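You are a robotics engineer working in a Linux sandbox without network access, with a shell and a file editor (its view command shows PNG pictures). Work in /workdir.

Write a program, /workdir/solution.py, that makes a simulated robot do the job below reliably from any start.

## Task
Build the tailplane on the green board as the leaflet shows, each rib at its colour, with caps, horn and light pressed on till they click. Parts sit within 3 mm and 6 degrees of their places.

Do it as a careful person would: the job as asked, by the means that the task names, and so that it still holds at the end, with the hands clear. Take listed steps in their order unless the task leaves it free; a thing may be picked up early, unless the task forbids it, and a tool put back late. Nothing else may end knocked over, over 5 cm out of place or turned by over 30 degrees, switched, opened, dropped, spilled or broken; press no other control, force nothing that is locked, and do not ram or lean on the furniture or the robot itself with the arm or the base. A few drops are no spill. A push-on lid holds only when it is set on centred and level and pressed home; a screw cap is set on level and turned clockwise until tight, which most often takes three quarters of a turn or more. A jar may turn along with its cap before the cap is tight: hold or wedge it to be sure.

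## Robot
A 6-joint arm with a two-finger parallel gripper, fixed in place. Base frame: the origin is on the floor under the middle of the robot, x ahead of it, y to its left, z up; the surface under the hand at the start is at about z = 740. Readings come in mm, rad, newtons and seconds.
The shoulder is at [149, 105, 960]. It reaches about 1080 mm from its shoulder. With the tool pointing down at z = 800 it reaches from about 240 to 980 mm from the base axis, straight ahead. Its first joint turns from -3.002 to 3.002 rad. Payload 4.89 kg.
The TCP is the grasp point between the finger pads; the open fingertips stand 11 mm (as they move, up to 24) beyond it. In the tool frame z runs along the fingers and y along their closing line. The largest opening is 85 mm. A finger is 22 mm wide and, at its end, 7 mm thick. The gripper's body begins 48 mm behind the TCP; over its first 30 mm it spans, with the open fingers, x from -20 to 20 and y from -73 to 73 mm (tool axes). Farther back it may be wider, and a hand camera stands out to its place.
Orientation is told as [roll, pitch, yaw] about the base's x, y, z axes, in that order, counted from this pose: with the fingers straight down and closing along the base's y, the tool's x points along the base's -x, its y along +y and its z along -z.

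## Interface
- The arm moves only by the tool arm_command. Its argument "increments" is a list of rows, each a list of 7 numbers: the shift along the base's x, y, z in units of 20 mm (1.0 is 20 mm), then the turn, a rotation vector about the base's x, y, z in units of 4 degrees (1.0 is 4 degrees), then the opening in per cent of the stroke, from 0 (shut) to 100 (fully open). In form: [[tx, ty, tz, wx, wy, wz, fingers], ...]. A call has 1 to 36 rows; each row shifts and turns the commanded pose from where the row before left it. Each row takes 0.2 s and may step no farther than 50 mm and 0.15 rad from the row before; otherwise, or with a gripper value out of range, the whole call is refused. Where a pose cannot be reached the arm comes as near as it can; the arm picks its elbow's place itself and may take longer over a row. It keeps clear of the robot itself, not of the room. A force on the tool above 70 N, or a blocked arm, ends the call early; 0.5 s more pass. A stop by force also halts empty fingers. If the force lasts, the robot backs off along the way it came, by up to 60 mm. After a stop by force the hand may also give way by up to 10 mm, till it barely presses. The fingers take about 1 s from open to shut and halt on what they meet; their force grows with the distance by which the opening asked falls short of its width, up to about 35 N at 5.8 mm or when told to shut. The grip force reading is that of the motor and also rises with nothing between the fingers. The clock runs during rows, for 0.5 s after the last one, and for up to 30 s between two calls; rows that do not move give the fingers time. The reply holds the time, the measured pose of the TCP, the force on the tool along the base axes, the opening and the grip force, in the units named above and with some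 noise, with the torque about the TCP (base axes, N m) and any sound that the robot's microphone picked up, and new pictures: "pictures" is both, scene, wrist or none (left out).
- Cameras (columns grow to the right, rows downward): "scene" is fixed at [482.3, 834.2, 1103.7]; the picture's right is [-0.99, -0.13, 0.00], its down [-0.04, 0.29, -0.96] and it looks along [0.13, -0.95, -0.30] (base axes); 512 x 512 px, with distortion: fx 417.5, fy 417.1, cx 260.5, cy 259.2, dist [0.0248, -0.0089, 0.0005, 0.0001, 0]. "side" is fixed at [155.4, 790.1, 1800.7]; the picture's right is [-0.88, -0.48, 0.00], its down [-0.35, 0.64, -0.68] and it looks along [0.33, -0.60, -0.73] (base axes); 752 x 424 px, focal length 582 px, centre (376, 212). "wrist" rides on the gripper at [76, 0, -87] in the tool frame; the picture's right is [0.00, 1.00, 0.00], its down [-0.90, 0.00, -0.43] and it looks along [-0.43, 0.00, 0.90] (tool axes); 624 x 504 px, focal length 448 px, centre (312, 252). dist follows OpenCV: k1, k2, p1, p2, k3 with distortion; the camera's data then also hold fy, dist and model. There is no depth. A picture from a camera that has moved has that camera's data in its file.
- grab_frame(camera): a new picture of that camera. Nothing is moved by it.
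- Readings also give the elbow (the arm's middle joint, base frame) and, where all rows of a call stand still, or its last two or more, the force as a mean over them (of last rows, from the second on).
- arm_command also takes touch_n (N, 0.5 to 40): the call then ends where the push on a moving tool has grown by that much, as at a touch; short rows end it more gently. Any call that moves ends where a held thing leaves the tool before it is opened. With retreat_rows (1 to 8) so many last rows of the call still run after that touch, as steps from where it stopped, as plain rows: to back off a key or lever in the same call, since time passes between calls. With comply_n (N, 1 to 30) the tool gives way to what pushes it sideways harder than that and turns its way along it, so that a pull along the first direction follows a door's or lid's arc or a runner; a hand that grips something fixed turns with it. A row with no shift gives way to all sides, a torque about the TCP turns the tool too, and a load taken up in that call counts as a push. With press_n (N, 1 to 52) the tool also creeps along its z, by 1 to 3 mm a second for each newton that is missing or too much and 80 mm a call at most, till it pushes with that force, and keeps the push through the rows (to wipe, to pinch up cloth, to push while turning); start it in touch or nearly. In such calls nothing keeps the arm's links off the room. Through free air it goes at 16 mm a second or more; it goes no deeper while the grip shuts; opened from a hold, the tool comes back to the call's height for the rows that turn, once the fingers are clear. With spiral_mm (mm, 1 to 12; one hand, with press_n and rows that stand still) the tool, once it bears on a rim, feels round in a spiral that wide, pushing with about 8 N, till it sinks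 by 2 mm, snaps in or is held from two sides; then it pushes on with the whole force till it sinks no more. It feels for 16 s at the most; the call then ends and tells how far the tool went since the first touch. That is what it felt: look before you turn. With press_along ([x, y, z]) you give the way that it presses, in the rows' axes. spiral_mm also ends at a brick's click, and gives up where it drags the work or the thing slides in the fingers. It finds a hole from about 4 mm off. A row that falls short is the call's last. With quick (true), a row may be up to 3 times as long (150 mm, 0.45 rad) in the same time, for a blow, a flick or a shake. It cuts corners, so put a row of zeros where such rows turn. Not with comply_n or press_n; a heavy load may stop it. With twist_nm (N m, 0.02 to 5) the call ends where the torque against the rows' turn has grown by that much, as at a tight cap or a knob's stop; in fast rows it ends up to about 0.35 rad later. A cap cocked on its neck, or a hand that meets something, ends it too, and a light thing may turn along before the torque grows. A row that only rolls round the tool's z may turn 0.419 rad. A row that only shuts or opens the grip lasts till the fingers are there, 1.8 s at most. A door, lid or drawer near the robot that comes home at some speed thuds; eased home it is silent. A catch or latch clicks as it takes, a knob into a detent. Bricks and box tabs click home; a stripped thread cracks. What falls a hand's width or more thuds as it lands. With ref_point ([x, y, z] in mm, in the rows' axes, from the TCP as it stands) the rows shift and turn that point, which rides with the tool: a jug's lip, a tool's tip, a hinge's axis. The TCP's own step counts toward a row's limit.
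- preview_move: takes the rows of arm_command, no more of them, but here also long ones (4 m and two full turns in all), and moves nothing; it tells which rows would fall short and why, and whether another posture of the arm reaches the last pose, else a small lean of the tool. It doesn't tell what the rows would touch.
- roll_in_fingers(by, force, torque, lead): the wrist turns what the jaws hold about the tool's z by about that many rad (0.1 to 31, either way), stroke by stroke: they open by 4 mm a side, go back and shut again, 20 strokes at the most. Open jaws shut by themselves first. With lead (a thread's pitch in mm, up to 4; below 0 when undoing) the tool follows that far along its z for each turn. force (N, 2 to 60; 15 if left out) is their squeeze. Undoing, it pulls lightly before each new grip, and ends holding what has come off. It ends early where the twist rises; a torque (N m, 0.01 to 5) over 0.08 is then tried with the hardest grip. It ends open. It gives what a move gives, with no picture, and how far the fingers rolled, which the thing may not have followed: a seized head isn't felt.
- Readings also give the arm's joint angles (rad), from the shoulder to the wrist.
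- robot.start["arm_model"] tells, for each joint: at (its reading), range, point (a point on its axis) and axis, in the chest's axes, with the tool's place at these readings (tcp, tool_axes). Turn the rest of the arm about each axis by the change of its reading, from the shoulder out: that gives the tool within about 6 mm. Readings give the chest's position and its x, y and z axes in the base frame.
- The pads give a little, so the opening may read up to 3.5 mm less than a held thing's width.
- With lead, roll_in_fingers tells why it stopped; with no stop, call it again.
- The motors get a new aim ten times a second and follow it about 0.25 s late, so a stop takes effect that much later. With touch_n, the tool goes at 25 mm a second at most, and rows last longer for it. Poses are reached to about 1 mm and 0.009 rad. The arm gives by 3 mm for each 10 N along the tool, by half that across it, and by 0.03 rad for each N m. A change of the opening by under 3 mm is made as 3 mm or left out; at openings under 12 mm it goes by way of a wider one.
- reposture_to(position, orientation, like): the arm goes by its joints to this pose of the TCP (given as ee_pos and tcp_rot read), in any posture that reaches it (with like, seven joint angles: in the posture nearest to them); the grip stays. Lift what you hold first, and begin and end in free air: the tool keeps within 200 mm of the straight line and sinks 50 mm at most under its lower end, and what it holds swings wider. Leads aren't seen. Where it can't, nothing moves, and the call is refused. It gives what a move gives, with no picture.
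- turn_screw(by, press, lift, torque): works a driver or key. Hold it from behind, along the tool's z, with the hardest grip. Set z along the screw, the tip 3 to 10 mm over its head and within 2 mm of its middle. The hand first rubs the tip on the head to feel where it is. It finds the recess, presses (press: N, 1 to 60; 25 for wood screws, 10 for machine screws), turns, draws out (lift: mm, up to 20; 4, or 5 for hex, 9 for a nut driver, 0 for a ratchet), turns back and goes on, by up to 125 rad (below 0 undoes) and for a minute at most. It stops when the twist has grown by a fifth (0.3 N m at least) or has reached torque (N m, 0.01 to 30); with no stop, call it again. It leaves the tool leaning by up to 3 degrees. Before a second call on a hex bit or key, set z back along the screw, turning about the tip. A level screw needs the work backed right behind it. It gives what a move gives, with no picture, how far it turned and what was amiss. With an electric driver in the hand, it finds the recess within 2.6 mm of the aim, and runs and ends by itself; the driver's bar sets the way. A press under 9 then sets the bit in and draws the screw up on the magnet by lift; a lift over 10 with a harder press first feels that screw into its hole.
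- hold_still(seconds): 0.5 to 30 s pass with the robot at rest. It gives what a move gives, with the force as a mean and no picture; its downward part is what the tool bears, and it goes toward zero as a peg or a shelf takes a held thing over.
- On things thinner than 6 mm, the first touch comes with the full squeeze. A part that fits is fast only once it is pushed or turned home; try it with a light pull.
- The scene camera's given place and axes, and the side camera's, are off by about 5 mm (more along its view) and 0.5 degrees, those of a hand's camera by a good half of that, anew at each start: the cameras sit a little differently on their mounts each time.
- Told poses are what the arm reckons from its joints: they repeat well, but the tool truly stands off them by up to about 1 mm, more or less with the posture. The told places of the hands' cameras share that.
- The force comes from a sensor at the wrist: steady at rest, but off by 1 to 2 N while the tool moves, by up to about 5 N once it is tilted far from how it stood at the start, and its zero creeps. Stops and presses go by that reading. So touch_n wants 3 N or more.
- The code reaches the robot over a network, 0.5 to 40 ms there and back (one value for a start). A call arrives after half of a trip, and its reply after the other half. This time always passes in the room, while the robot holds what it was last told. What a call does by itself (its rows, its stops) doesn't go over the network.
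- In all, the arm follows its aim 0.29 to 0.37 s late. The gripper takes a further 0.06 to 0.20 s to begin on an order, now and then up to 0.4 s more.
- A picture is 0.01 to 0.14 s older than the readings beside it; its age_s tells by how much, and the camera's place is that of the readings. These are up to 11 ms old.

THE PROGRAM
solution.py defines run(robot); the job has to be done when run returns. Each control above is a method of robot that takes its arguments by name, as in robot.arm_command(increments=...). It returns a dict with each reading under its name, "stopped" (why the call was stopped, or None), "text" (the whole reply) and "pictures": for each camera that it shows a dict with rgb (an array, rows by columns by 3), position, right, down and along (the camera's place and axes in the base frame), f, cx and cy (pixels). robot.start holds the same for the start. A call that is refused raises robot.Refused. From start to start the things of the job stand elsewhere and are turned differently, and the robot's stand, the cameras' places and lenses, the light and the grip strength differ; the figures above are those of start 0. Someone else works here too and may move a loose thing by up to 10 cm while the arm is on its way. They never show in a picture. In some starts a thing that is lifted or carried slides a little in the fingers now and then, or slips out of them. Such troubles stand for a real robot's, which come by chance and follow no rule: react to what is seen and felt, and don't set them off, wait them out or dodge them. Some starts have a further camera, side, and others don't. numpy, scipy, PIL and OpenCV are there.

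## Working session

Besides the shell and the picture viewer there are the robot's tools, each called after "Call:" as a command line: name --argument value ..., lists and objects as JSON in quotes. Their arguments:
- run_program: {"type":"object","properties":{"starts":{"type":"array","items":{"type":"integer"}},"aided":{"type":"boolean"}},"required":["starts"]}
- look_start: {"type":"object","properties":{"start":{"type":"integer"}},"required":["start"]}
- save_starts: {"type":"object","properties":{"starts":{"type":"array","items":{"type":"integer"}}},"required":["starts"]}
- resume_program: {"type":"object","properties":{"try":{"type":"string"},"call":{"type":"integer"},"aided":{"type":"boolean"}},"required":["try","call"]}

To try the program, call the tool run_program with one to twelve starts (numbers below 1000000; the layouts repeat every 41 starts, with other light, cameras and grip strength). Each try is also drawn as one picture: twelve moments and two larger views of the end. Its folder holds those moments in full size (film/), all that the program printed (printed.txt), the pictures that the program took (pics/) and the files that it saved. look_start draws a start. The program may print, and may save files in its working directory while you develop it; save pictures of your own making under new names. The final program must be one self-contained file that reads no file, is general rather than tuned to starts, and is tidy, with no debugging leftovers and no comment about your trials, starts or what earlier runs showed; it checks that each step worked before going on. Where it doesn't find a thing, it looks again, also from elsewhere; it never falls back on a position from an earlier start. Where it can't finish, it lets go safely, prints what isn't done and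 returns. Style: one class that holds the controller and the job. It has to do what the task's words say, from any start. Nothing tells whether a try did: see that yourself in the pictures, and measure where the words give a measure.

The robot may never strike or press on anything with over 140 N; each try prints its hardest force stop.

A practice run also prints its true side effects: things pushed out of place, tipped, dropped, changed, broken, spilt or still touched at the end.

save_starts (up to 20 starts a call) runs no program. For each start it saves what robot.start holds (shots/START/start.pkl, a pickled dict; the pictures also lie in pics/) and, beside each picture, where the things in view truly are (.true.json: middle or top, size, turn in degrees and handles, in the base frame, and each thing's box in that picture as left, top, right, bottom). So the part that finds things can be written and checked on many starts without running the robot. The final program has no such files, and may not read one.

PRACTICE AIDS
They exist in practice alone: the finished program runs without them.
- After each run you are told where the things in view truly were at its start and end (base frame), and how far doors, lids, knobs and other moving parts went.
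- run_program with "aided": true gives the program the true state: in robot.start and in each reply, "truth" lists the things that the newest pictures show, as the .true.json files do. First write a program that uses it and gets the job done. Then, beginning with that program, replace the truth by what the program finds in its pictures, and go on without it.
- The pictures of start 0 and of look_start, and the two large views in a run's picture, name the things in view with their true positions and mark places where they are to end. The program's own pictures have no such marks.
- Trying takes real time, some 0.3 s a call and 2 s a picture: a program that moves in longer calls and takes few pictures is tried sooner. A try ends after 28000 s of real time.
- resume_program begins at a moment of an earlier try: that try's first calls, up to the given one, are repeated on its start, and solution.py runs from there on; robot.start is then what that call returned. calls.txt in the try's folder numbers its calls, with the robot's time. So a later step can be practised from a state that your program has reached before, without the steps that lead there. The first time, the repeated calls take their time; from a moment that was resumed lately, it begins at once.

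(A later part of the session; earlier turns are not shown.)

```bash
cd /workdir && cat src/d_arm.py src/e_parts.py
```

```text
# ---------------------------------------------------------------- arm and hand

DOWN = np.diag([-1.0, 1.0, -1.0])
FULL_OPENING = 85.0
LONGEST_REACH, SHORTEST_REACH, LAST_JOINT_LIMIT = 806.0, 190.0, 171.0
LINK_RADIUS = 60.0


class Posture:
    """Where the links lie for one tool pose or a stack of them; shoulder is on the arm's axis."""

    def __init__(self, tool, shoulder):
        self.shoulder, self.along = shoulder, tool[..., :3, 2]
        self.wrist = tool[..., :3, 3] - 242.2 * self.along - shoulder
        x, y = self.wrist[..., 0], self.wrist[..., 1]
        swing = np.arctan2(y, x) - np.arcsin(np.minimum(134 / np.hypot(x, y), 1))
        self.outward = np.stack([np.cos(swing), np.sin(swing), 0 * swing], -1)
        self.side = np.cross(Z, self.outward)
        self.backward = unit(np.cross(self.side, self.along))
        self.forearm = self.wrist + 100 * self.backward - 134 * self.side
        self.roll = np.degrees(np.arctan2(
            np.sum(np.cross(self.backward, tool[..., :3, 0]) * self.along, -1),
            np.sum(self.backward * tool[..., :3, 0], -1)))
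        self.stretch = np.linalg.norm(self.forearm, axis=-1)
        self.reachable = ((self.stretch < LONGEST_REACH) & (np.abs(self.roll) < LAST_JOINT_LIMIT)
                          & (np.sum(self.forearm * self.outward, -1) > SHORTEST_REACH))

    def links(self):
        """The middle lines of the forearm and of the wrist, as a chain of points."""
        towards = self.forearm / self.stretch
        along = (self.stretch ** 2 + 425 ** 2 - 392 ** 2) / (2 * self.stretch)
        elbow = along * towards + np.sqrt(max(425 ** 2 - along ** 2, 0)) * np.cross(towards, self.side)
        return self.shoulder + np.array([elbow, self.forearm, self.forearm + 134 * self.side,
                                         self.wrist, self.wrist + 80 * self.along])


def sweep(start, goal, shoulder):
    """Poses from start to goal round the arm's axis, with the last joint turning the direct way."""
    def state(tool):
        offset = tool[:3, 3] - shoulder
        along = turn(Z, -heading(offset)) @ tool[:3, 2]
        return np.r_[heading(offset), np.hypot(*offset[:2]), offset[2], along, Posture(tool, shoulder).roll]

    first = state(start)
    change = state(goal) - first
    change[0] = wrap(change[0])
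    count = max(np.linalg.norm(goal[:3, 3] - start[:3, 3]) / 34, abs(change[6]) / 6 + abs(change[0]) / 6,
                np.linalg.norm(change[3:6]) / 0.1)
    path = []
    for share in np.linspace(0, 1, int(count) + 2)[1:-1]:
        now = first + share * change
        swing = turn(Z, now[0])
        tool = pose(shoulder + swing @ (now[1], 0, now[2]))
        tool[:3, 2] = along = swing @ unit(now[3:6])
        tool[:3, 0] = turn(along, now[6]) @ Posture(tool, shoulder).backward
        tool[:3, 1] = np.cross(along, tool[:3, 0])
        path.append(tool)
    return path + [goal]


def fingertip(opening):
    """How far the fingertips stand beyond the TCP."""
    return np.sqrt(57.15 ** 2 - (opening / 2 - 5.5) ** 2) - 32.9


def hand_boxes(opening):
    """Low and high corners of boxes round the half of the hand on the tool's +y side."""
    face, tip = opening / 2, fingertip(opening)
    return np.array([
        [(-11, face, tip - 37.5), (11, face + 7.1, tip)],
        [(-8, face + 7, tip - 37.5), (8, face + 13.8, tip - 5)],
        [(-19.5, face, tip - 58), (19.5, face + 28, tip - 36)],
        [(-22, 0, -100), (22, min(face + 44, 76), tip - 55)],
        [(-42, 0, -165), (42, 42, -86)],
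        [(32, 0, -132), (88, 32, -81)],
        [(80, 0, -132), (100, 32, -95)],
        [(-58, 0, -119), (-32, 24, -71)]])


def hand_corners(opening):
    corners = np.array([c for box in hand_boxes(opening) for c in itertools.product(*box.T)])
    return np.vstack([corners, corners * (1, -1, 1)])


@functools.lru_cache(maxsize=None)
def hand_points(opening):
    """Points on those faces of the hand that can meet something from above."""
    points = []
    for (low, high), spacing in zip(hand_boxes(opening), (4, 4, 6, 8, 9, 9, 9, 9)):
        grid = np.array(list(itertools.product(
            *[np.linspace(a, b, int(np.ceil((b - a) / spacing)) + 1) for a, b in zip(low, high)])))
        points.append(grid[(grid[:, 0] == low[0]) | (grid[:, 0] == high[0]) | (grid[:, 2] == high[2])])
    return np.vstack(points + [p * (1, -1, 1) for p in points]).astype(np.float32)


@functools.lru_cache(maxsize=None)
def finger_shape(opening):
    """The fingers as far as the wrist camera sees them."""
    shape = Shape()
    for low, high in hand_boxes(opening)[:4]:
        for side in (-1, 1):
            inner = side * max(low[1], opening / 2)
            shape.box((low[0], high[0]), (inner, side * high[1]), (low[2], high[2]), "black")
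    return shape.done()


def hand_gap(tool, opening, points, most=10.0):
    """The least distance from the hand to the bench and to some points, up to most."""
    lowest = apply(tool, hand_corners(opening))[:, 2].min()
    points = points[points[:, 2] > lowest - most]
    local = apply(inv(tool), points[np.abs(points - tool[:3, 3]).max(1) < 190])
    local[:, 1] = np.abs(local[:, 1])
    gap = min(most, lowest - BENCH_Z + 1.5)
    for low, high in hand_boxes(opening):
        beyond = np.maximum(low - local, local - high)
        beyond = beyond[beyond.max(1) < gap]
        if len(beyond):
            gap = min(gap, np.linalg.norm(np.maximum(beyond, 0), axis=1).min())
    return gap


def arm_gap(posture, points):
    """The least distance from the arm's links to the bench and to some points."""
    chain = posture.links()
    points = points[points[:, 2] > chain[:, 2].min() - LINK_RADIUS - 10]
    gap = chain[:, 2].min() - BENCH_Z
    for a, b in zip(chain, chain[1:]):
        share = np.clip((points - a) @ (b - a) / ((b - a) @ (b - a)), 0, 1)
        gap = np.linalg.norm(points - a - share[:, None] * (b - a), axis=1).min(initial=gap)
    return gap - LINK_RADIUS


# ---------------------------------------------------------------- the parts

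@dataclass(eq=False)
class Thing:
    name: str
    shape: Shape
    pose: np.ndarray = None


@dataclass(frozen=True)
class Grip:
    """Two opposite faces of a part, across one of its axes.

    face gives their ranges along the two other axes, the lower axis first.  Along the first of
    these, best is where the pads should lie, and landmarks are where something shows how far a
    long part has slid.
    """
    axis: int
    span: tuple
    face: tuple
    best: float = 0.0
    cost: float = 0.0
    landmarks: tuple = ()

    @property
    def width(self):
        return self.span[1] - self.span[0]

    @functools.lru_cache(maxsize=None)
    def holds(self, shape):
        """Tool poses in the part's frame with enough of the pads on the faces, and their costs."""
        closing, plane = np.eye(3)[self.axis], np.delete(np.eye(3), self.axis, 0)
        low, high = np.array(self.face, float).T
        centre = np.array([np.clip(self.best, low[0], high[0]), high[1]])
        spots = [centre[i] + step * np.arange(np.ceil((low[i] - 14 - centre[i]) / step), (high[i] + 14 - centre[i]) / step)
                 for i, step in enumerate((np.clip((high[0] - low[0]) / 10, 2, 5), 1.5))]
        tips = np.array(list(itertools.product(*spots)))
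        pad = np.mgrid[-10:11:2, -23:0:2].reshape(2, -1).T
        ample = min(330, 0.9 * np.minimum(high - low, 22).prod())
        beyond = np.abs(shape.skin @ closing - np.mean(self.span)) - self.width / 2
        juts = np.unique(np.round(shape.skin[(beyond > 0.8) & (beyond < 8)] @ plane.T), axis=0)
        poses, costs = [], []
        for angle in np.radians(np.arange(0, 360, 10)):
            across, along = np.array([[np.cos(angle), np.sin(angle)], [np.sin(angle), -np.cos(angle)]])
            points = tips[:, None] + pad @ np.array([across, along])
            cover = ramp(np.minimum(points - low, high - points), -1, 1).prod(-1)
            share = np.minimum(4 * cover.sum(1) / ample, 1)
            s, t = np.moveaxis((juts - tips[:, None]) @ np.c_[across, along], -1, 0)
            keep = (share > 0.33) & ~np.any((np.abs(s) < 12.2) & (t < 1.2), axis=1)
            contact = np.einsum("ij,ijk->ik", cover[keep], points[keep]) / cover[keep].sum(1)[:, None]
            cost = (self.cost + 14 * (1 - share[keep]) ** 2 + 0.04 * np.abs(contact[:, 0] - self.best)
                    + np.abs((contact - tips[keep]) @ np.c_[across, along]) @ (0.3, 0.02))
            for side in (closing, -closing):
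                rot = np.c_[np.cross(side, along @ plane), side, along @ plane]
                tool = np.tile(pose(rot=rot), (len(cost), 1, 1))
                tool[:, :3, 3] = (tips[keep] - fingertip(self.width) * along) @ plane + closing * np.mean(self.span)
                marks = np.c_[self.landmarks, [high[1]] * len(self.landmarks)] @ plane
                ahead = (marks - tool[:, None, :3, 3]) @ rot[:, 0]
                unseen = len(marks) > 0 and ~np.any((ahead > 28) & (ahead < 75), axis=1)
                poses.append(tool)
                costs.append(cost + 12 * unseen)
        return np.vstack(poses), np.concatenate(costs)


@dataclass(eq=False)
class Wall:
    """A low, fixed edge: y points away from it at its foot, and gap is the room a finger needs there."""
    foot: np.ndarray
    gap: float


@dataclass(eq=False)
class Part(Thing):
    """A part with its seat, and with what it takes to get it there.

    entry is how high above its seat it first meets anything, and drop from how high it may be let
    slide home; homes are its poses in holders; turns about z and spins about its long axis leave
    it unchanged; crown is where it is pressed; carrier is the part that it is pressed on to; walls
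    are where it can be stood up when it lies flat.
    """
    step: int = 0
    seat: np.ndarray = None
    grips: tuple = ()
    entry: float = 0.0
    drop: float = 0.0
    homes: tuple = ()
    turns: tuple = (0,)
    spins: tuple = (np.eye(3),)
    walls: tuple = ()
    crown: tuple = None
    carrier: "Part" = None
    placed: bool = False
    last_at: np.ndarray = None

    @property
    def target(self):
        """The seat, where its carrier has really come to lie."""
        if self.carrier is None or not self.carrier.placed:
            return self.seat
        return self.carrier.pose @ inv(self.carrier.seat) @ self.seat

    def lose(self, last_pose):
        self.pose, self.placed, self.last_at = None, False, apply(last_pose, self.shape.middle)

    def righted(self, place):
        """Of the poses that look just like one, that with z highest and y most level."""
        alike = place @ pose(self.shape.middle) @ [pose(rot=r) for r in self.spins] @ pose(-self.shape.middle)
        return alike[np.argmax(np.round(alike[:, 2, 2] - np.abs(alike[:, 2, 1]), 2))]

    def rests(self):
        """The different poses in which it can stand or lie on the bench, upright first."""
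        rests = []
        for axis, degrees in ((X, 0), (X, 90), (X, -90), (X, 180), (Y, 90), (Y, -90)):
            rest = self.righted(resting(self.shape, turn(axis, degrees)))
            twins = [r @ pose(yaw=yaw) for r in rests for yaw in self.turns]
            if all(rest[2, :3] @ r[2, :3] < 0.9 for r in twins) and tipping_angle(self.shape, rest) > 4:
                rests.append(rest)
        return rests


def resting(shape, rot):
    """The pose in which a shape comes to rest on the bench when it is laid down turned by rot."""
    centre = shape.skin.mean(0)
    planes = ConvexHull(shape.corners).equations
    planes = planes[planes[:, :3] @ rot.T[:, 2] < -0.9]
    normal = planes[np.argmax(planes @ np.r_[centre, 1]), :3]
    rot = Rotation.align_vectors([-Z], [rot @ normal])[0].as_matrix() @ rot
    return pose(Z * (BENCH_Z - (shape.corners @ rot[2]).min()), rot=rot)


def tipping_angle(shape, rest):
    """How far a resting shape can be tilted before it falls over."""
    corners, centre = apply(rest, shape.corners), apply(rest, shape.skin.mean(0))
    floor = corners[:, 2].min()
    foot = ConvexHull(corners[corners[:, 2] < floor + 0.3, :2], qhull_options="QJ")
    return np.degrees(np.arctan2(-(foot.equations @ np.r_[centre[:2], 1]).max(), centre[2] - floor))


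def dome_grips(radius, height):
    return [Grip(1, (-radius, radius), ((-2, 2), (0, height - 5.5))), Grip(2, (0, height), ((-3, 3), (-3, 3)), cost=8)]


def make_parts():
    """The parts in the order of the leaflet's steps."""
    both_ways, any_way = (0, 180), tuple(range(0, 360, 30))
    stands = [pose((0, y, RACK_Z)) for y in STAND_Y]
    rack = [pose((x, RACK_Y, RACK_Z), 90) for x in RACK_X]
    round_z = [turn(Z, angle) for angle in range(0, 360, 5)]
    spar_grips = [Grip(1, (-4.5, 4.5), ((-80, 80), (0, 28))), Grip(2, (0, 28), ((-70, 70), (-4.5, 4.5)), cost=4)]
    parts = [Part(name, spar_shape(material, side < 0), step=2, seat=pose((0, side * SPAR_Y, 0)), entry=14,
                  homes=stands, grips=spar_grips, turns=both_ways, crown=(0, 0, 28),
                  walls=[Wall(pose((0, side * (SPAR_Y - 12), 0), 90 + 90 * side), 3)])
             for name, material, side in (("main spar", "wood", 1), ("hinge spar", "brown", -1))]

    def crosspiece(name, shape, step, x, grips, **more):
        return Part(name, shape, step=step, seat=pose((x, 0, 6), 90), entry=22, grips=grips,
                    crown=(0, 0, 34), **more)

    rib_grips = [Grip(1, (-3, 3), ((-28, 28), (0, 34)), 8), Grip(2, (0, 34), ((-27, 27), (-3, 3)), 8, cost=4)]
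    stand_sides = [Wall(pose((side * 80, -203, BENCH_Z), side * 90), 22) for side in (-1, 1)]
    over_block = Grip(2, (0, 34), ((-27, 27), (-10, 10)), 16, cost=4)
    parts += [crosspiece(f"{colour} rib", rib_shape(nose, colour), 3, x, rib_grips, homes=rack, walls=stand_sides)
              for x, nose, colour in zip(RIB_X, RIB_NOSE, RIB_COLOURS)]
    root = crosspiece("root block", block_shape(111).done(), 4, -BLOCK_X,
                      [Grip(1, (-10, 10), ((-42, 70), (0, 34)), 20), over_block], drop=8)
    tip = crosspiece("tip block", tip_shape(), 4, BLOCK_X,
                     [Grip(1, (-40.7, 10), ((-16, 24), (0, 30)), 4), over_block], drop=8)
    bracket_grips = [Grip(1, (-9, 9), ((-21, 11), (0, 18)), -14), Grip(0, (-21, 11), ((-9, 9), (6, 17)), cost=1),
                     Grip(2, (0, 18), ((-18, -7), (-9, 9)), -12, cost=4)]
    brackets = [Part(f"{end} bracket", bracket_shape(), step=5, seat=pose((x, -SPAR_Y, 10), 90), entry=18,
                     grips=bracket_grips, drop=5, crown=(-9, 0, 18))
                for end, x in (("root", -HINGE_X), ("tip", HINGE_X))]
    elevator = Part("elevator", elevator_shape(), step=6, seat=pose((0, HINGE_Y, 16)), entry=22,
                    grips=[Grip(1, (-25.4, 23), ((-35, 60), (0, 12)), landmarks=(SOCKET[0], HINGE_X))], crown=(0, 0, 12))
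    parts += [root, tip, *brackets, elevator]
    parts += [Part(bracket.name.replace("bracket", "cap"), dome_shape(7.9, 15.5, 6, "black"), step=7,
                   seat=pose((bracket.seat[0, 3], HINGE_Y, 28)), entry=10, turns=any_way, spins=round_z,
                   grips=dome_grips(7.9, 15.5), carrier=bracket, crown=(0, 0, 15.5)) for bracket in brackets]
    stringer = Shape().box((-140, 140), (-5, 5), (0, 10), "wood").done()
    parts += [Part(f"{side} stringer", stringer, step=8, seat=pose((0, y, 30)), entry=10, turns=both_ways,
                   spins=[turn(X, angle) for angle in range(0, 360, 90)],
                   grips=[Grip(1, (-5, 5), ((-120, 120), (0, 10)), landmarks=(-140, 140))], crown=(0, 0, 10))
              for side, y in (("front", SPAR_Y), ("rear", -SPAR_Y))]
    rod = Shape().lathe([(6, -139), (6, 139)], "orange", (0, 6), axis=0).done()
    slope = heading((RIB_X[-1] - RIB_X[0], RIB_NOSE[-1] - RIB_NOSE[0]))
    parts.append(Part("leading edge rod", rod, step=9, seat=pose((0, np.mean(RIB_NOSE), 14), slope), entry=16,
                      turns=both_ways, homes=[pose((*CRADLE, RACK_Z), 90)], crown=(0, 0, 12),
                      spins=[turn(X, angle) for angle in range(0, 360, 5)],
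                      grips=[Grip(1, (-6, 6), ((-120, 120), (3, 9)), landmarks=(-139, 139))]))
    parts.append(Part("light", dome_shape(8.8, 19, 6, "green"), step=10, seat=tip.seat @ pose((*LAMP_PIN, 30)),
                      entry=10, turns=any_way, spins=round_z, grips=dome_grips(8.8, 19), carrier=tip, crown=(0, 0, 19)))
    horn_grips = [Grip(1, (-3, 3), ((-8, 8), (4, 30))),
                  Grip(0, (-11.9, 11.9), ((-8.8, 8.8), (0, 3.7)), cost=3),
                  Grip(0, (-7.3, 7.3), ((-4.8, 4.8), (-9.4, 0)), cost=4),
                  Grip(0, (-6.8, 6.8), ((-3, 3), (20, 25)), cost=9)]
    parts.append(Part("horn", horn_shape(), step=10, seat=elevator.seat @ pose((*SOCKET, 12), 90), entry=9.5,
                      turns=both_ways, homes=[pose(HOLDER, 90)], carrier=elevator, crown=(0, 0, 30.5),
                      grips=horn_grips, drop=5))
    return parts
```

```bash
cd /workdir && cat src/g_plan.py
```

```text
# ---------------------------------------------------------------- planning a grasp

GAPS = np.array([0.0, 1.0, 1.5, 2.0, 3.0, 4.0])
GAP_COSTS = np.array([100.0, 5.0, 3.5, 2.2, 0.7, 0.0])
PICK_MARGINS = {7.0: 0.0, 4.5: 0.4, 2.7: 0.8, 1.8: 3.0}
SKEW_MARGINS = {16.0: 0.0, 11.0: 2.0, 7.0: 5.0, 4.5: 8.0, 2.7: 11.0}
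RELEASE_MARGINS = {4.2: 0.0, 1.6: 0.6}
REGRIP_COST = 9.0


class Relief:
    """The heights of the things round a spot, grown by each of GAPS."""

    def __init__(self, points, low, high):
        heights = height_map(points, low, high)
        self.low, self.size, self.top = np.float32(low), heights.shape, heights.max() + GAPS[-1]
        discs = [cv2.getStructuringElement(cv2.MORPH_ELLIPSE, (2 * int(gap / RELIEF_CELL) + 1,) * 2) for gap in GAPS]
        self.grown = [cv2.dilate(heights, disc).ravel() + np.float32(0.5 + 0.55 * gap) for disc, gap in zip(discs, GAPS)]

    def spare(self, tools, opening):
        """For each tool pose and each gap, how far the hand could sink and still keep that gap."""
        tools, points = np.float32(tools), hand_points(opening)
        z = tools[:, 2, :3] @ points.T + tools[:, 2, 3:]
        near = z.min(0, initial=np.inf) < max(self.top, z.min(initial=np.inf) + 1)
        z, points = z[:, near], points[near]
        row, col = (np.clip(((tools[:, i, :3] @ points.T + (tools[:, i, 3:] - self.low[i])) / RELIEF_CELL + 0.5)
                            .astype(np.int32), 0, self.size[i] - 1) for i in (0, 1))
        cells = row * self.size[1] + col
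        return np.stack([(z - grown[cells]).min(1, initial=np.inf) for grown in self.grown], 1)


def posture_costs(tools, width, shoulder, drop=0.0):
    """The costs of a stack of tool poses as far as they don't depend on the things round about."""
    costs = np.full(tools.shape[:-2], np.inf)
    upright = (tools[..., 2, 2] < -0.3) & (np.abs(tools[..., 2, 1]) < 0.6)
    tools = tools[upright]
    lowest = (tools[:, 2, :3] @ hand_corners(width).T).min(1) + tools[:, 2, 3] + drop
    lifted = tools.copy()
    lifted[:, 2, 3] += 70
    posture = Posture(tools, shoulder)
    possible = posture.reachable & Posture(lifted, shoulder).reachable & (lowest > BENCH_Z + 1.2)
    leaning = np.degrees(np.arccos(np.minimum(-tools[:, 2, 2], 1)))
    costs[upright] = np.where(possible, 0.08 * leaning + 0.001 * leaning ** 2 + 0.004 * np.abs(posture.roll)
                              + 4 * ramp(np.abs(posture.roll), 158, LAST_JOINT_LIMIT), np.inf)
    return costs


class Site:
    """A part's pose among the things round it, as a place for the hand to come down to.

    margins gives the cost of each gap between the open fingers and the part; drop is the greatest
    height from which the part may be let go.
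    """

    def __init__(self, shape, place, points, shoulder, margins, drop=0.0):
        self.shoulder, self.margins, self.drops = shoulder, margins, np.arange(0, drop + 0.1, 1.0)
        own = apply(place, shape.skin)
        window = own.min(0) - 200, own.max(0) + 200
        self.tall = points[points[:, 2] > 70]
        self.others = Relief(points, *window)
        self.everything = self.others if margins is RELEASE_MARGINS else Relief(np.vstack([points, own]), *window)

    def stances(self, tools, width):
        """For each tool pose, the least cost for want of room, and the opening and drop that give it."""
        table = np.full((len(tools), len(self.margins), len(self.drops)), np.inf)
        shut = self.others.spare(tools, width)
        some = shut[:, 0] + self.drops[-1] > 0
        openings = np.minimum(width + 2 * np.array(list(self.margins)), FULL_OPENING)
        for i, (opening, cost) in enumerate(zip(openings, self.margins.values())):
            deep = tools[some] @ pose(Z * max(0, fingertip(width) - fingertip(opening)))
            spare = np.minimum(shut[some], self.everything.spare(deep, opening))
            table[some, i] = (np.where(spare[..., None] + self.drops > 0, GAP_COSTS[:, None], np.inf).min(1)
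                              + cost + 0.5 * self.drops)
        table = table.reshape(len(tools), table[:1].size)
        margin, drop = np.divmod(table.argmin(1), len(self.drops))
        return table.min(1), openings[margin], self.drops[drop]

    def choose(self, tools, rough, width, limits):
        """For each row of tool poses, the cost, column and opening of the best one below the row's limit."""
        worth = rough < limits[:, None]
        costs, openings = np.full((2, *rough.shape), np.inf)
        if worth.any():
            costs[worth], openings[worth], _ = self.stances(tools[worth], width)
        best = np.arange(len(rough)), (costs + rough).argmin(1)
        return (costs + rough)[best], best[1], openings[best]

    def admits(self, tool):
        posture = Posture(tool, self.shoulder)
        return posture.reachable and arm_gap(posture, self.tall) >= 0


@dataclass
class Plan:
    """A carry: hold is the tool's pose in the part's frame, grasp the same before the fingers shut."""
    cost: float = np.inf
    grip: Grip = None
    hold: np.ndarray = None
    grasp: np.ndarray = None
    opening: float = FULL_OPENING
    goal: np.ndarray = None
    seating: bool = False
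    wall: Wall = None


def harmless_drop(part, goal, seating):
    """From how high a part may be let go over a goal."""
    return part.drop if seating else np.clip(tipping_angle(part.shape, goal) // 8, 1, 5)


def plan_carry(part, start, goal, points, shoulder, seating, skewed=False):
    """The cheapest way to take a part from one pose to another in a single grasp.

    A skewed grasp lets the fingers turn the part as they shut, which reaches farther.
    """
    drop = harmless_drop(part, goal, seating)
    source = Site(part.shape, start, points, shoulder, SKEW_MARGINS if skewed else PICK_MARGINS)
    target = Site(part.shape, goal, points, shoulder, RELEASE_MARGINS, drop)
    turns = np.array([pose(yaw=yaw) for yaw in part.turns])
    angles = list(itertools.product((-20, -10, 0, 10, 20), (-20, 0, 20))) if skewed else [(0, 0)]
    best = Plan(60.0)
    for grip in part.grips:
        holds, costs = grip.holds(part.shape)
        pads = pose(Z * (fingertip(grip.width) - 5))
        skews = np.array([pads @ twist((0, 0, 0, tip, 0, spin)) @ inv(pads) for tip, spin in angles])
        places = goal @ turns @ holds[:, None]
        place_costs = posture_costs(places, grip.width, shoulder, drop) + 22 * seating * (1 + places[..., 2, 2])
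        useful = costs + place_costs.min(1) < best.cost
        holds, costs, places, place_costs = (a[useful] for a in (holds, costs, places, place_costs))
        grasps = (turns[:, None] @ holds[:, None, None] @ skews).reshape(len(holds), len(turns) * len(skews), 4, 4)
        pick_costs = (posture_costs(start @ grasps, grip.width, shoulder)
                      + np.tile(0.2 * np.linalg.norm(angles, axis=1), len(turns)))
        bounds = costs + pick_costs.min(1) + place_costs.min(1)
        order = np.argsort(bounds)
        for batch in np.array_split(order, len(order) * len(turns) // 240 + 1):
            if not len(batch) or bounds[batch[0]] > best.cost - 0.2:
                break
            left = best.cost - costs[batch]
            place, placed, _ = target.choose(places[batch], place_costs[batch], grip.width,
                                             left - pick_costs[batch].min(1))
            pick, picked, opening = source.choose(start @ grasps[batch], pick_costs[batch], grip.width, left - place)
            totals = costs[batch] + place + pick
            for k in np.argsort(totals):
                if totals[k] >= best.cost:
                    break
                i, spin = batch[k], turns[picked[k] // len(skews)]
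                if source.admits(start @ grasps[i, picked[k]]) and target.admits(places[i, placed[k]]):
                    best = Plan(totals[k], grip, spin @ holds[i], grasps[i, picked[k]], opening[k],
                                goal @ turns[placed[k]] @ inv(spin), seating)
    return best if best.grip else Plan()


def plan_to_wall(part, wall, side, points, shoulder, skewed):
    """The carry that lays a part flat before a wall, with its underside towards it."""
    middle, thickness = part.shape.middle, np.ptp(part.shape.corners[:, 1])
    goal = wall.foot @ pose((0, wall.gap, thickness / 2), rot=turn(X, -90) @ turn(Z, side)) @ pose(-middle * (1, 1, 0))
    if KDTree(points[points[:, 2] > wall.foot[2, 3] + 1]).query(apply(goal, part.shape.skin))[0].min() < 2:
        return Plan()
    plan = plan_carry(part, part.pose, goal, points, shoulder, False, skewed)
    plan.wall = wall
    return plan


def plan_drag(part, points, shoulder, rng):
    """A pose of the shut hand on top of a part, and a shift that takes the part away from other things."""
    own = apply(part.pose, part.shape.skin)
    site = Site(part.shape, part.pose, points, shoulder, PICK_MARGINS)
    beside = KDTree(points[points[:, 2] > own[:, 2].min() + 3])
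    shifts = np.c_[circle((0, 0), 24, 16), np.zeros(16)]
    gains = np.array([np.mean([np.minimum(beside.query(own[::7] + share * shift)[0], 20) ** 0.3 for share in (0.15, 0.5, 1)])
                      for shift in shifts]) - 9 * (own[:, 1].mean() + shifts[:, 1] < BENCH_Y[0] + 25)
    shift = shifts[np.argmax(gains + rng.normal(0, 0.15 * gains[gains > 0].std(), 16))]
    spots = rng.choice(own, 1200) + rng.normal(0, 4, (1200, 3)) * (1, 1, 0)
    tools = np.array([pose(spot + 60 * Z, rot=turn(Z, rng.uniform(0, 360)) @ turn(Y, rng.normal(0, 12)) @ DOWN)
                      for spot in spots])
    tools[:, 2, 3] -= site.everything.spare(tools, 0.0)[:, 0]
    ends = tools + pose(shift / 2) - np.eye(4)
    room = np.minimum(site.others.spare(tools, 0.0)[:, 1], site.others.spare(ends, 0.0)[:, 1])
    tips = tools[:, :3, 3] + fingertip(0) * tools[:, :3, 2]
    costs = (posture_costs(tools, 0.0, shoulder) + np.linalg.norm((tips - own.mean(0))[:, :2], axis=1) * 30 / part.shape.length
             + 3 * ramp(room, 5, 1) + np.where(room > 1, 0, np.inf))
    return (tools[costs.argmin()], shift) if np.isfinite(costs.min()) else (None, None)


def plan_chain(part, stages, points, shoulder, skewed=False):
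    """The first carry of the cheapest chain that takes a part to its seat by way of some stages.

    Carries are worked out in full only once their rough cost puts them on the best chain.
    """
    places = [part.pose, *stages, part.target]
    last = len(places) - 1
    drawn_in = shifted(part.pose, -150 * skewed * unit((part.pose[:3, 3] - shoulder) * (1, 1, 0)))
    turns = np.array([pose(yaw=yaw) for yaw in part.turns])
    drops = [0, *(harmless_drop(part, stage, False) for stage in stages), part.drop]
    costs = np.full((last + 1, last + 1), np.inf)
    for grip in part.grips:
        holds, own = grip.holds(part.shape)
        picks, puts = (np.array([posture_costs(place @ turns @ holds[:, None], grip.width, shoulder, drop * putting).min(1)
                                 for place, drop in zip([drawn_in, *places[1:]], drops)]) for putting in (0, 1))
        costs = np.minimum(costs, [(own + pick + puts).min(1) for pick in picks])
    spots = np.array([apply(place, part.shape.middle) for place in places])
    shaky = [0, *(100 / tipping_angle(part.shape, stage) for stage in stages), 0]
    tolls = REGRIP_COST + 0.01 * np.linalg.norm(spots - spots[:, None], axis=-1) + shaky
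    costs, plans = costs + tolls + 4, {}
    while True:
        before = dijkstra(costs, indices=0, return_predecessors=True)[1]
        if before[last] < 0:
            return Plan()
        chain = [last]
        while chain[0] > 0:
            chain.insert(0, before[chain[0]])
        unknown = [pair for pair in zip(chain, chain[1:]) if pair not in plans]
        if not unknown:
            return plans[0, chain[1]]
        i, j = unknown[0]
        plans[i, j] = plan_carry(part, places[i], places[j], points, shoulder, j == last, skewed and i == 0)
        costs[i, j] = plans[i, j].cost + tolls[i, j]
```

```bash
cd /workdir && sed -n 1,330p src/h_builder.py
```

```text
# ---------------------------------------------------------------- the job

SURFACE_Z = 740.0
CRUISE_Z = 80.0


class Trouble(Exception):
    """A step did not work out."""


class NoWay(Trouble):
    """The arm has no free way to a pose."""


class NoGrip(Trouble):
    """A part can't be gripped as it lies."""


class TailplaneBuilder:
    """Drives the arm and keeps track of the bench.  All poses in here are in the jig frame."""

    def __init__(self, robot):
        self.robot = robot
        self.jig = pose((0, 0, SURFACE_Z - BENCH_Z))
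        self.clicked = False
        self.read(robot.start)
        self.aim, self.opening = self.tool, FULL_OPENING
        self.mount = inv(self.jig @ self.tool) @ View(robot.start["pictures"]["wrist"]).told
        self.mount_error, self.gains = np.eye(4), np.ones(3)
        self.board = Thing("board", board_shape(), np.eye(4))
        self.holders = Thing("holders", holders_shape(), np.eye(4))
        self.room = Thing("room", room_shape())
        self.leaflet = Thing("leaflet", leaflet_shape())
        self.parts = make_parts()
        self.held = self.in_hand = None
        self.rng = np.random.default_rng(0)

    # ------------------------------------------------------------ moving

    def read(self, reply):
        self.reply = reply
        measured = pose(reply["ee_pos"], rot=Rotation.from_euler("xyz", reply["tcp_rot"]).as_matrix() @ DOWN)
        self.tool = inv(self.jig) @ measured
        self.force = self.jig[:3, :3].T @ reply["force"]
        self.clicked |= bool(re.search(r"heard:.*(snap|click)", reply["text"]))

    @property
    def shoulder(self):
        arm = self.robot.start
        return apply(inv(self.jig), np.add(arm["chest position"], arm["arm_model"]["point"][0]))

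    def follow(self, path, step=40.0, **guards):
        """Moves the aim through some poses; returns why the arm stopped on the way, or None."""
        poses = [self.aim]
        for goal in path:
            start = poses[-1]
            change = difference(start, goal)
            count = int(max(np.linalg.norm(change[:3]) / step, np.linalg.norm(change[3:]) / 7.5)) + 1
            poses += [moved(start, change * (i + 1) / count) for i in range(count)]
        for first in range(0, len(poses) - 1, 36):
            chunk = poses[first:first + 37]
            changes = [difference(self.jig @ a, self.jig @ b) for a, b in zip(chunk, chunk[1:])]
            rows = [[*c[:3] / 20, *c[3:] / 4, self.opening / FULL_OPENING * 100] for c in changes]
            self.read(self.robot.arm_command(increments=np.array(rows).tolist(), **guards))
            stopped = self.reply["stopped"]
            self.aim = chunk[-1]
            if stopped:
                self.aim = nearest_on(chunk, self.tool) if "row's line" in stopped else self.tool
            if self.held is not None and (self.reply["width"] < 1.5 or "left the tool" in (stopped or "")):
                part, self.held = self.held, None
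                row = np.argmin([np.linalg.norm((t - self.tool)[:3, 3]) for t in chunk])
                part.lose(chunk[max(row - 2, 0)] @ self.in_hand)
                raise Trouble(f"the {part.name} slipped out of the fingers")
            if stopped:
                return stopped
        return None

    def settle(self, goal, reach=0.0):
        """Goes to a pose in free air and trims the aim till points that far off are near their places."""
        for _ in range(3):
            if self.follow([goal, goal]):
                raise Trouble("the hand met something")
            error = difference(goal, self.tool)
            if np.abs(error[:3]).max() < 0.65 and np.abs(error[3:]).max() < max(0.3, np.degrees(0.6 / (reach + 35))):
                return
            self.aim = moved(self.aim, error * np.where(np.abs(error) > [1.2] * 3 + [0.6] * 3, 1, 0.6))
        self.aim = goal

    def obstacles(self, *without):
        things = [self.board, self.holders, self.room, self.leaflet, *self.parts]
        return np.vstack([apply(t.pose, t.shape.skin) for t in things
                          if t.pose is not None and t is not self.held and t not in without])

    def is_free(self, tool, points):
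        """Whether arm, hand and what it holds keep well away from some points in this pose."""
        posture = Posture(tool, self.shoulder)
        if not posture.reachable or arm_gap(posture, points) < 0 or hand_gap(tool, self.opening, points) < 8:
            return False
        if self.held is None:
            return True
        local, shape = apply(inv(tool @ self.in_hand), points), self.held.shape
        return not np.any(np.all((local > shape.low - 10) & (local < shape.high + 10), axis=1))

    def raised(self, tool, height=CRUISE_Z):
        """The pose lifted till neither the hand nor what it holds reaches below a height."""
        corners = hand_corners(min(self.opening, 11))
        if self.held is not None:
            corners = np.vstack([corners, apply(self.in_hand, self.held.shape.corners)])
        return shifted(tool, Z * max(0, height - apply(tool, corners)[:, 2].min()))

    def route(self, goal):
        """A way up, across and down that keeps clear of the tall things."""
        points = self.obstacles()
        points = points[points[:, 2] > CRUISE_Z - 12]

        def drawn_in(tool, by):
            return shifted(tool, -by * unit((tool[:3, 3] - self.shoulder) * (1, 1, 0)))

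        for higher, nearer in ((0, 0), (0, 60), (60, 0), (60, 60), (0, 140), (140, 60), (140, 140), (260, 140)):
            ends = [self.raised(t) for t in (self.aim, goal)]
            ways = [self.raised(drawn_in(t, nearer), CRUISE_Z + higher) for t in ends]
            stops = [ends[0], *ways, ends[1]] if higher or nearer else ends
            path = [t for a, b in zip(stops, stops[1:]) for t in sweep(a, b, self.shoulder)]
            if all(self.is_free(t, points) for t in path[:-1] if np.linalg.norm(
                    [(t - end)[:3, 3] for end in ends], axis=1).min() > 25):
                return ends[:1] + path + [goal]
        raise NoWay("there is no free way")

    def travel(self, goal):
        stopped = self.follow(self.route(goal) + [goal])
        if stopped:
            raise Trouble(f"the arm was stopped on its way ({stopped})")
        self.aim = self.tool

    def rise(self):
        self.follow([self.raised(self.aim)] * 2, step=25)

    def set_opening(self, opening):
        self.opening = opening
        self.follow([self.aim])

    # ------------------------------------------------------------ seeing

    def take_view(self):
        view = View(self.robot.grab_frame(camera="wrist")["pictures"]["wrist"])
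        view.camera = inv(self.jig) @ view.told @ self.mount_error
        view.balance(self.gains)
        fingers = finger_shape(round(2 * self.reply["width"]) / 2)
        hand = Canvas(view).draw(fingers, inv(self.mount @ self.mount_error), HAND).owner == HAND
        view.hand = cv2.dilate(np.uint8(hand), np.ones((5, 5))) > 0
        return view

    def look_at(self, target, distance, swing=0.0, tilt=0.0):
        """A list with a view of a point from about that distance, or none if there is no room.

        The tool is swung about the vertical and tilted outward by about the given angles.
        """
        points = self.obstacles()
        outward = heading(np.asarray(target) - self.shoulder)
        self.opening = FULL_OPENING
        for farther, tilted, swung in itertools.product((0, 70, 150), (0, 12, -12, 24), (0, 30, -30, 60)):
            rot = turn(Z, outward + swing + swung) @ turn(Y, -tilt - tilted) @ DOWN
            tool = pose(target - rot @ apply(self.mount, Z * (distance + farther)), rot=rot)
            if self.is_free(tool, points) and self.raised(tool)[2, 3] < tool[2, 3] + 1:
                with contextlib.suppress(Trouble):
                    self.travel(tool)
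                    return [self.take_view()]
        return []

    def look_round(self, target, distance):
        """Views of a spot from three sides and from above."""
        return [view for swing, tilt in ((-120, 5), (0, 10), (0, -22), (120, 5))
                for view in self.look_at(target, distance, swing, tilt)]

    def survey(self):
        """Views of the whole bench."""
        spots = [(x, -130) for x in (-370, -120, 130, 370)] + [(540, -20)]
        spots += [(x, 130) for x in (390, 130, -130, -370)]
        return [view for x, y in spots for view in self.look_at(np.array([x, y, BENCH_Z]), 400, tilt=-12)]

    def scenes(self, views, *without):
        """The views, each with a depth picture of all that is known to stand on the bench."""
        things = [t for t in (self.board, self.holders, self.leaflet, *self.parts)
                  if t.pose is not None and t is not self.held and t not in without]
        scenes = [(view, Canvas(view)) for view in views]
        for (view, canvas), (owner, thing) in itertools.product(scenes, enumerate(things)):
            canvas.draw(thing.shape, inv(view.camera) @ thing.pose, owner)
        return scenes

    def move_jig(self, by, views=()):
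        """Moves the jig frame, while the arm and the given views stay where they are."""
        self.jig = self.jig @ by
        self.tool, self.aim = inv(by) @ self.tool, inv(by) @ self.aim
        for view in views:
            view.camera = inv(self.jig) @ view.told @ self.mount_error

    def find_board(self):
        """Puts the jig frame roughly on the green board."""
        views = [View(picture) for picture in self.robot.start["pictures"].values()]
        for view in views:
            view.balance(grey_gains(view.rgb.reshape(-1, 3)))
        self.move_jig(np.eye(4), views)
        outward = heading(self.tool[:3, 3] - self.shoulder)
        guess, _ = spot_board(views, self.shoulder)
        targets = [guess[:3, 3]] + [self.shoulder * (1, 1, 0) + 720 * turn(Z, outward + side)[:, 0]
                                    for side in (0, -35, 35, -70, 70)]
        for target in targets:
            self.follow([self.raised(self.aim, 310)])
            views = self.look_at(target, 490)
            found, share = spot_board(views, self.shoulder)
            if share > 0.2 and np.linalg.norm(found[:3, 3] - target) > 60:
                views += self.look_at(found[:3, 3], 490)
                found, share = spot_board(views, self.shoulder)
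            if share > 0.5:
                self.move_jig(found, views)
                self.gains = grey_gains(np.vstack([bench_colours(view) for view in views]))
                match = align(self.board.shape, [(v, Canvas(v)) for v in views],
                              lambda x, view: inv(view.camera) @ twist(x), (10, 10, 2, 0.1, 0.1, 3),
                              {0: 15, 1: 15, 5: 4})
                self.move_jig(twist(match.x * (1, 1, 1, 0, 0, 1)), views)
                self.room.pose = np.eye(4)
                return views
        raise Trouble("the green board is nowhere to be seen")

    def calibrate(self, views):
        """Fits the jig frame and the wrist camera's mounting to views of the board."""
        sigma = (3, 3, 2, 0.01, 0.01, 1, 3, 3, 3, 0.4, 0.4, 0.4)
        for view in views:
            view.balance(self.gains)
        scenes = []
        for view in views:
            seen = align(self.board.shape, [(view, Canvas(view))], lambda x, v: inv(v.camera) @ twist(x),
                         (4, 4, 2, 0.3, 0.3, 1), {0: 9, 1: 9, 5: 1.5})
            scenes.append((view, inv(view.camera) @ twist(seen.x)))
        marks = self.board.shape.points[::40]

        def place(x, view):
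            return inv(view.camera @ twist(x[6:])) @ twist(x[:6])

        def misses(x):
            errors = [(v.pixels(apply(place(x, v), marks)) - v.pixels(apply(seen, marks))).ravel()
                      for v, seen in scenes]
            return np.r_[np.concatenate(errors) / 5, x / sigma]

        start = least_squares(misses, np.zeros(12), loss="soft_l1", f_scale=0.5).x
        match = align(self.board.shape, [(v, Canvas(v)) for v in views], place, sigma, start=start, rounds=5)
        self.mount_error = self.mount_error @ twist(match.x[6:])
        self.move_jig(twist(match.x[:6] * (1, 1, 1, 0, 0, 1)), views)
        return match

    def locate(self, part, views, window=(BENCH_X, BENCH_Y), anyhow=False):
        """Looks for a part in its holders, upright on the bench, lying, and if need be in any pose."""
        scenes = self.scenes(views, part)
        taken = [p.pose[:3, 3] for p in self.parts if p is not part and p.pose is not None]
        homes = [h for h in part.homes if all(np.linalg.norm(h[:3, 3] - t) > 8 for t in taken)]
        best = max((sight(part.shape, home, scenes, level(3, 1.5)) for home in homes),
                   key=lambda s: s.merit, default=Sighting(None))
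        for rests, lead in ((part.rests[:1], 1.15), (part.rests[1:], 1.15 if anyhow else 1.4)):
            if best.merit < (0.7 if anyhow else 0.5):
                found = search(part, rests, scenes, window)
                best = found if found.merit > lead * best.merit else best
        if anyhow and best.merit < 0.7:
            found = steadied(part, hunt(part.shape, scenes, self.obstacles(part), window, self.rng), scenes)
            best = found if found.merit > 1.1 * best.merit else best
        part.pose = part.righted(best.pose) if best.merit > 0.33 else None
        return best.merit

    def find_again(self, part):
        """Looks for a part round where it was last, then all over the bench, and at last closely."""
        def around(spot, reach):
            return [np.clip((at - reach, at + reach), *limits) for at, limits in zip(spot, (BENCH_X, BENCH_Y))]

        views, merit, length = [], 0.0, part.shape.length
        if part.last_at is not None:
            views = self.look_round(part.last_at * (1, 1, 0), 310 + 0.3 * length)
            self.review(views, part.last_at)
            merit = self.locate(part, views, around(part.last_at, 130 + 0.5 * length), True)
        if merit < 0.4:
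            merit = self.locate(part, views + self.survey(), anyhow=True)
        if part.pose is not None and (merit < 0.6 or length < 60):
            spot = apply(part.pose, part.shape.middle)
            self.locate(part, self.look_round(spot, 170 + 0.5 * length), around(spot, 30 + 0.5 * length), True)
        if part.pose is None:
            raise Trouble(f"the {part.name} is nowhere to be seen")

    def review(self, views, spot):
        """Refits the loose parts near a spot, and looks for those that have gone."""
        for part in self.parts:
            if part.placed or part.pose is None or np.linalg.norm(
                    (apply(part.pose, part.shape.points) - spot)[:, :2], axis=1).min() > 110:
                continue
            seen = sight(part.shape, part.pose, self.scenes(views, part), level(4, 2))
            if seen.merit > 0.3:
                part.pose = seen.pose
            else:
                part.lose(part.pose)
                self.locate(part, views)

    def confirm(self, part, view):
        """Refits a loose part in a close view, and gives it up for lost if it is not there."""
        seen = sight(part.shape, part.pose, self.scenes([view], part), level(4, 0 if len(part.turns) > 2 else 3))
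        if seen.merit < 0.27:
            part.lose(part.pose)
            raise Trouble(f"the {part.name} is not where it was")
        part.pose = seen.pose

    def gauge(self, view):
        """Fits the pose of the held part between the fingers, where it may have sunk or swung."""
        shape, scenes = self.held.shape, self.scenes([view])
        pads = pose(Z * (fingertip(self.reply["width"]) - 7))
        camera, local = inv(view.camera) @ self.tool @ pads, inv(pads) @ self.in_hand
        down = -self.tool[2, :3] * (1, 0, 1)
        trials = [(0.04, 0, (0.8, 0.4, 0.5, 0.5, 0.3, 0.7), {0: 1.5})]
        trials += [(0.0, sunk, (0.8 + 3 * abs(down[0]), 0.4, 3, 0.7, 3, 0.7), {0: 1.5, 2: 2.5, 4: 4}) for sunk in (1.5, 5)]
        trials += [(-0.2, 4, (6, 0.5, 6, 1, 10, 1), {0: 12, 2: 10, 4: 20})]
        best = None
        for favour, sunk, sigma, ranges in trials:
            match = align(shape, scenes, lambda x, _: camera @ twist(x) @ local, sigma, ranges,
                          np.r_[sunk * down, 0, 0, 0], rounds=4)
            score = match.support + favour - 0.1 * max(0, -1.5 - match.x[:3] @ down)
            if best is None or score > best[0]:
                best = score, match
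        self.in_hand = pads @ twist(best[1].x) @ local
        return best[1]

    def offset_seen(self, thing, view):
        """How far a thing seems to lie off its pose in a view with the held part."""
        scenes = self.scenes([view], thing)
        scenes[0][1].draw(self.held.shape, inv(view.camera) @ self.tool @ self.in_hand, HAND)
        seen = sight(thing.shape, thing.pose, scenes, (), sigma=(1, 1, 0.2, 0.05, 0.05, 0.3))
```

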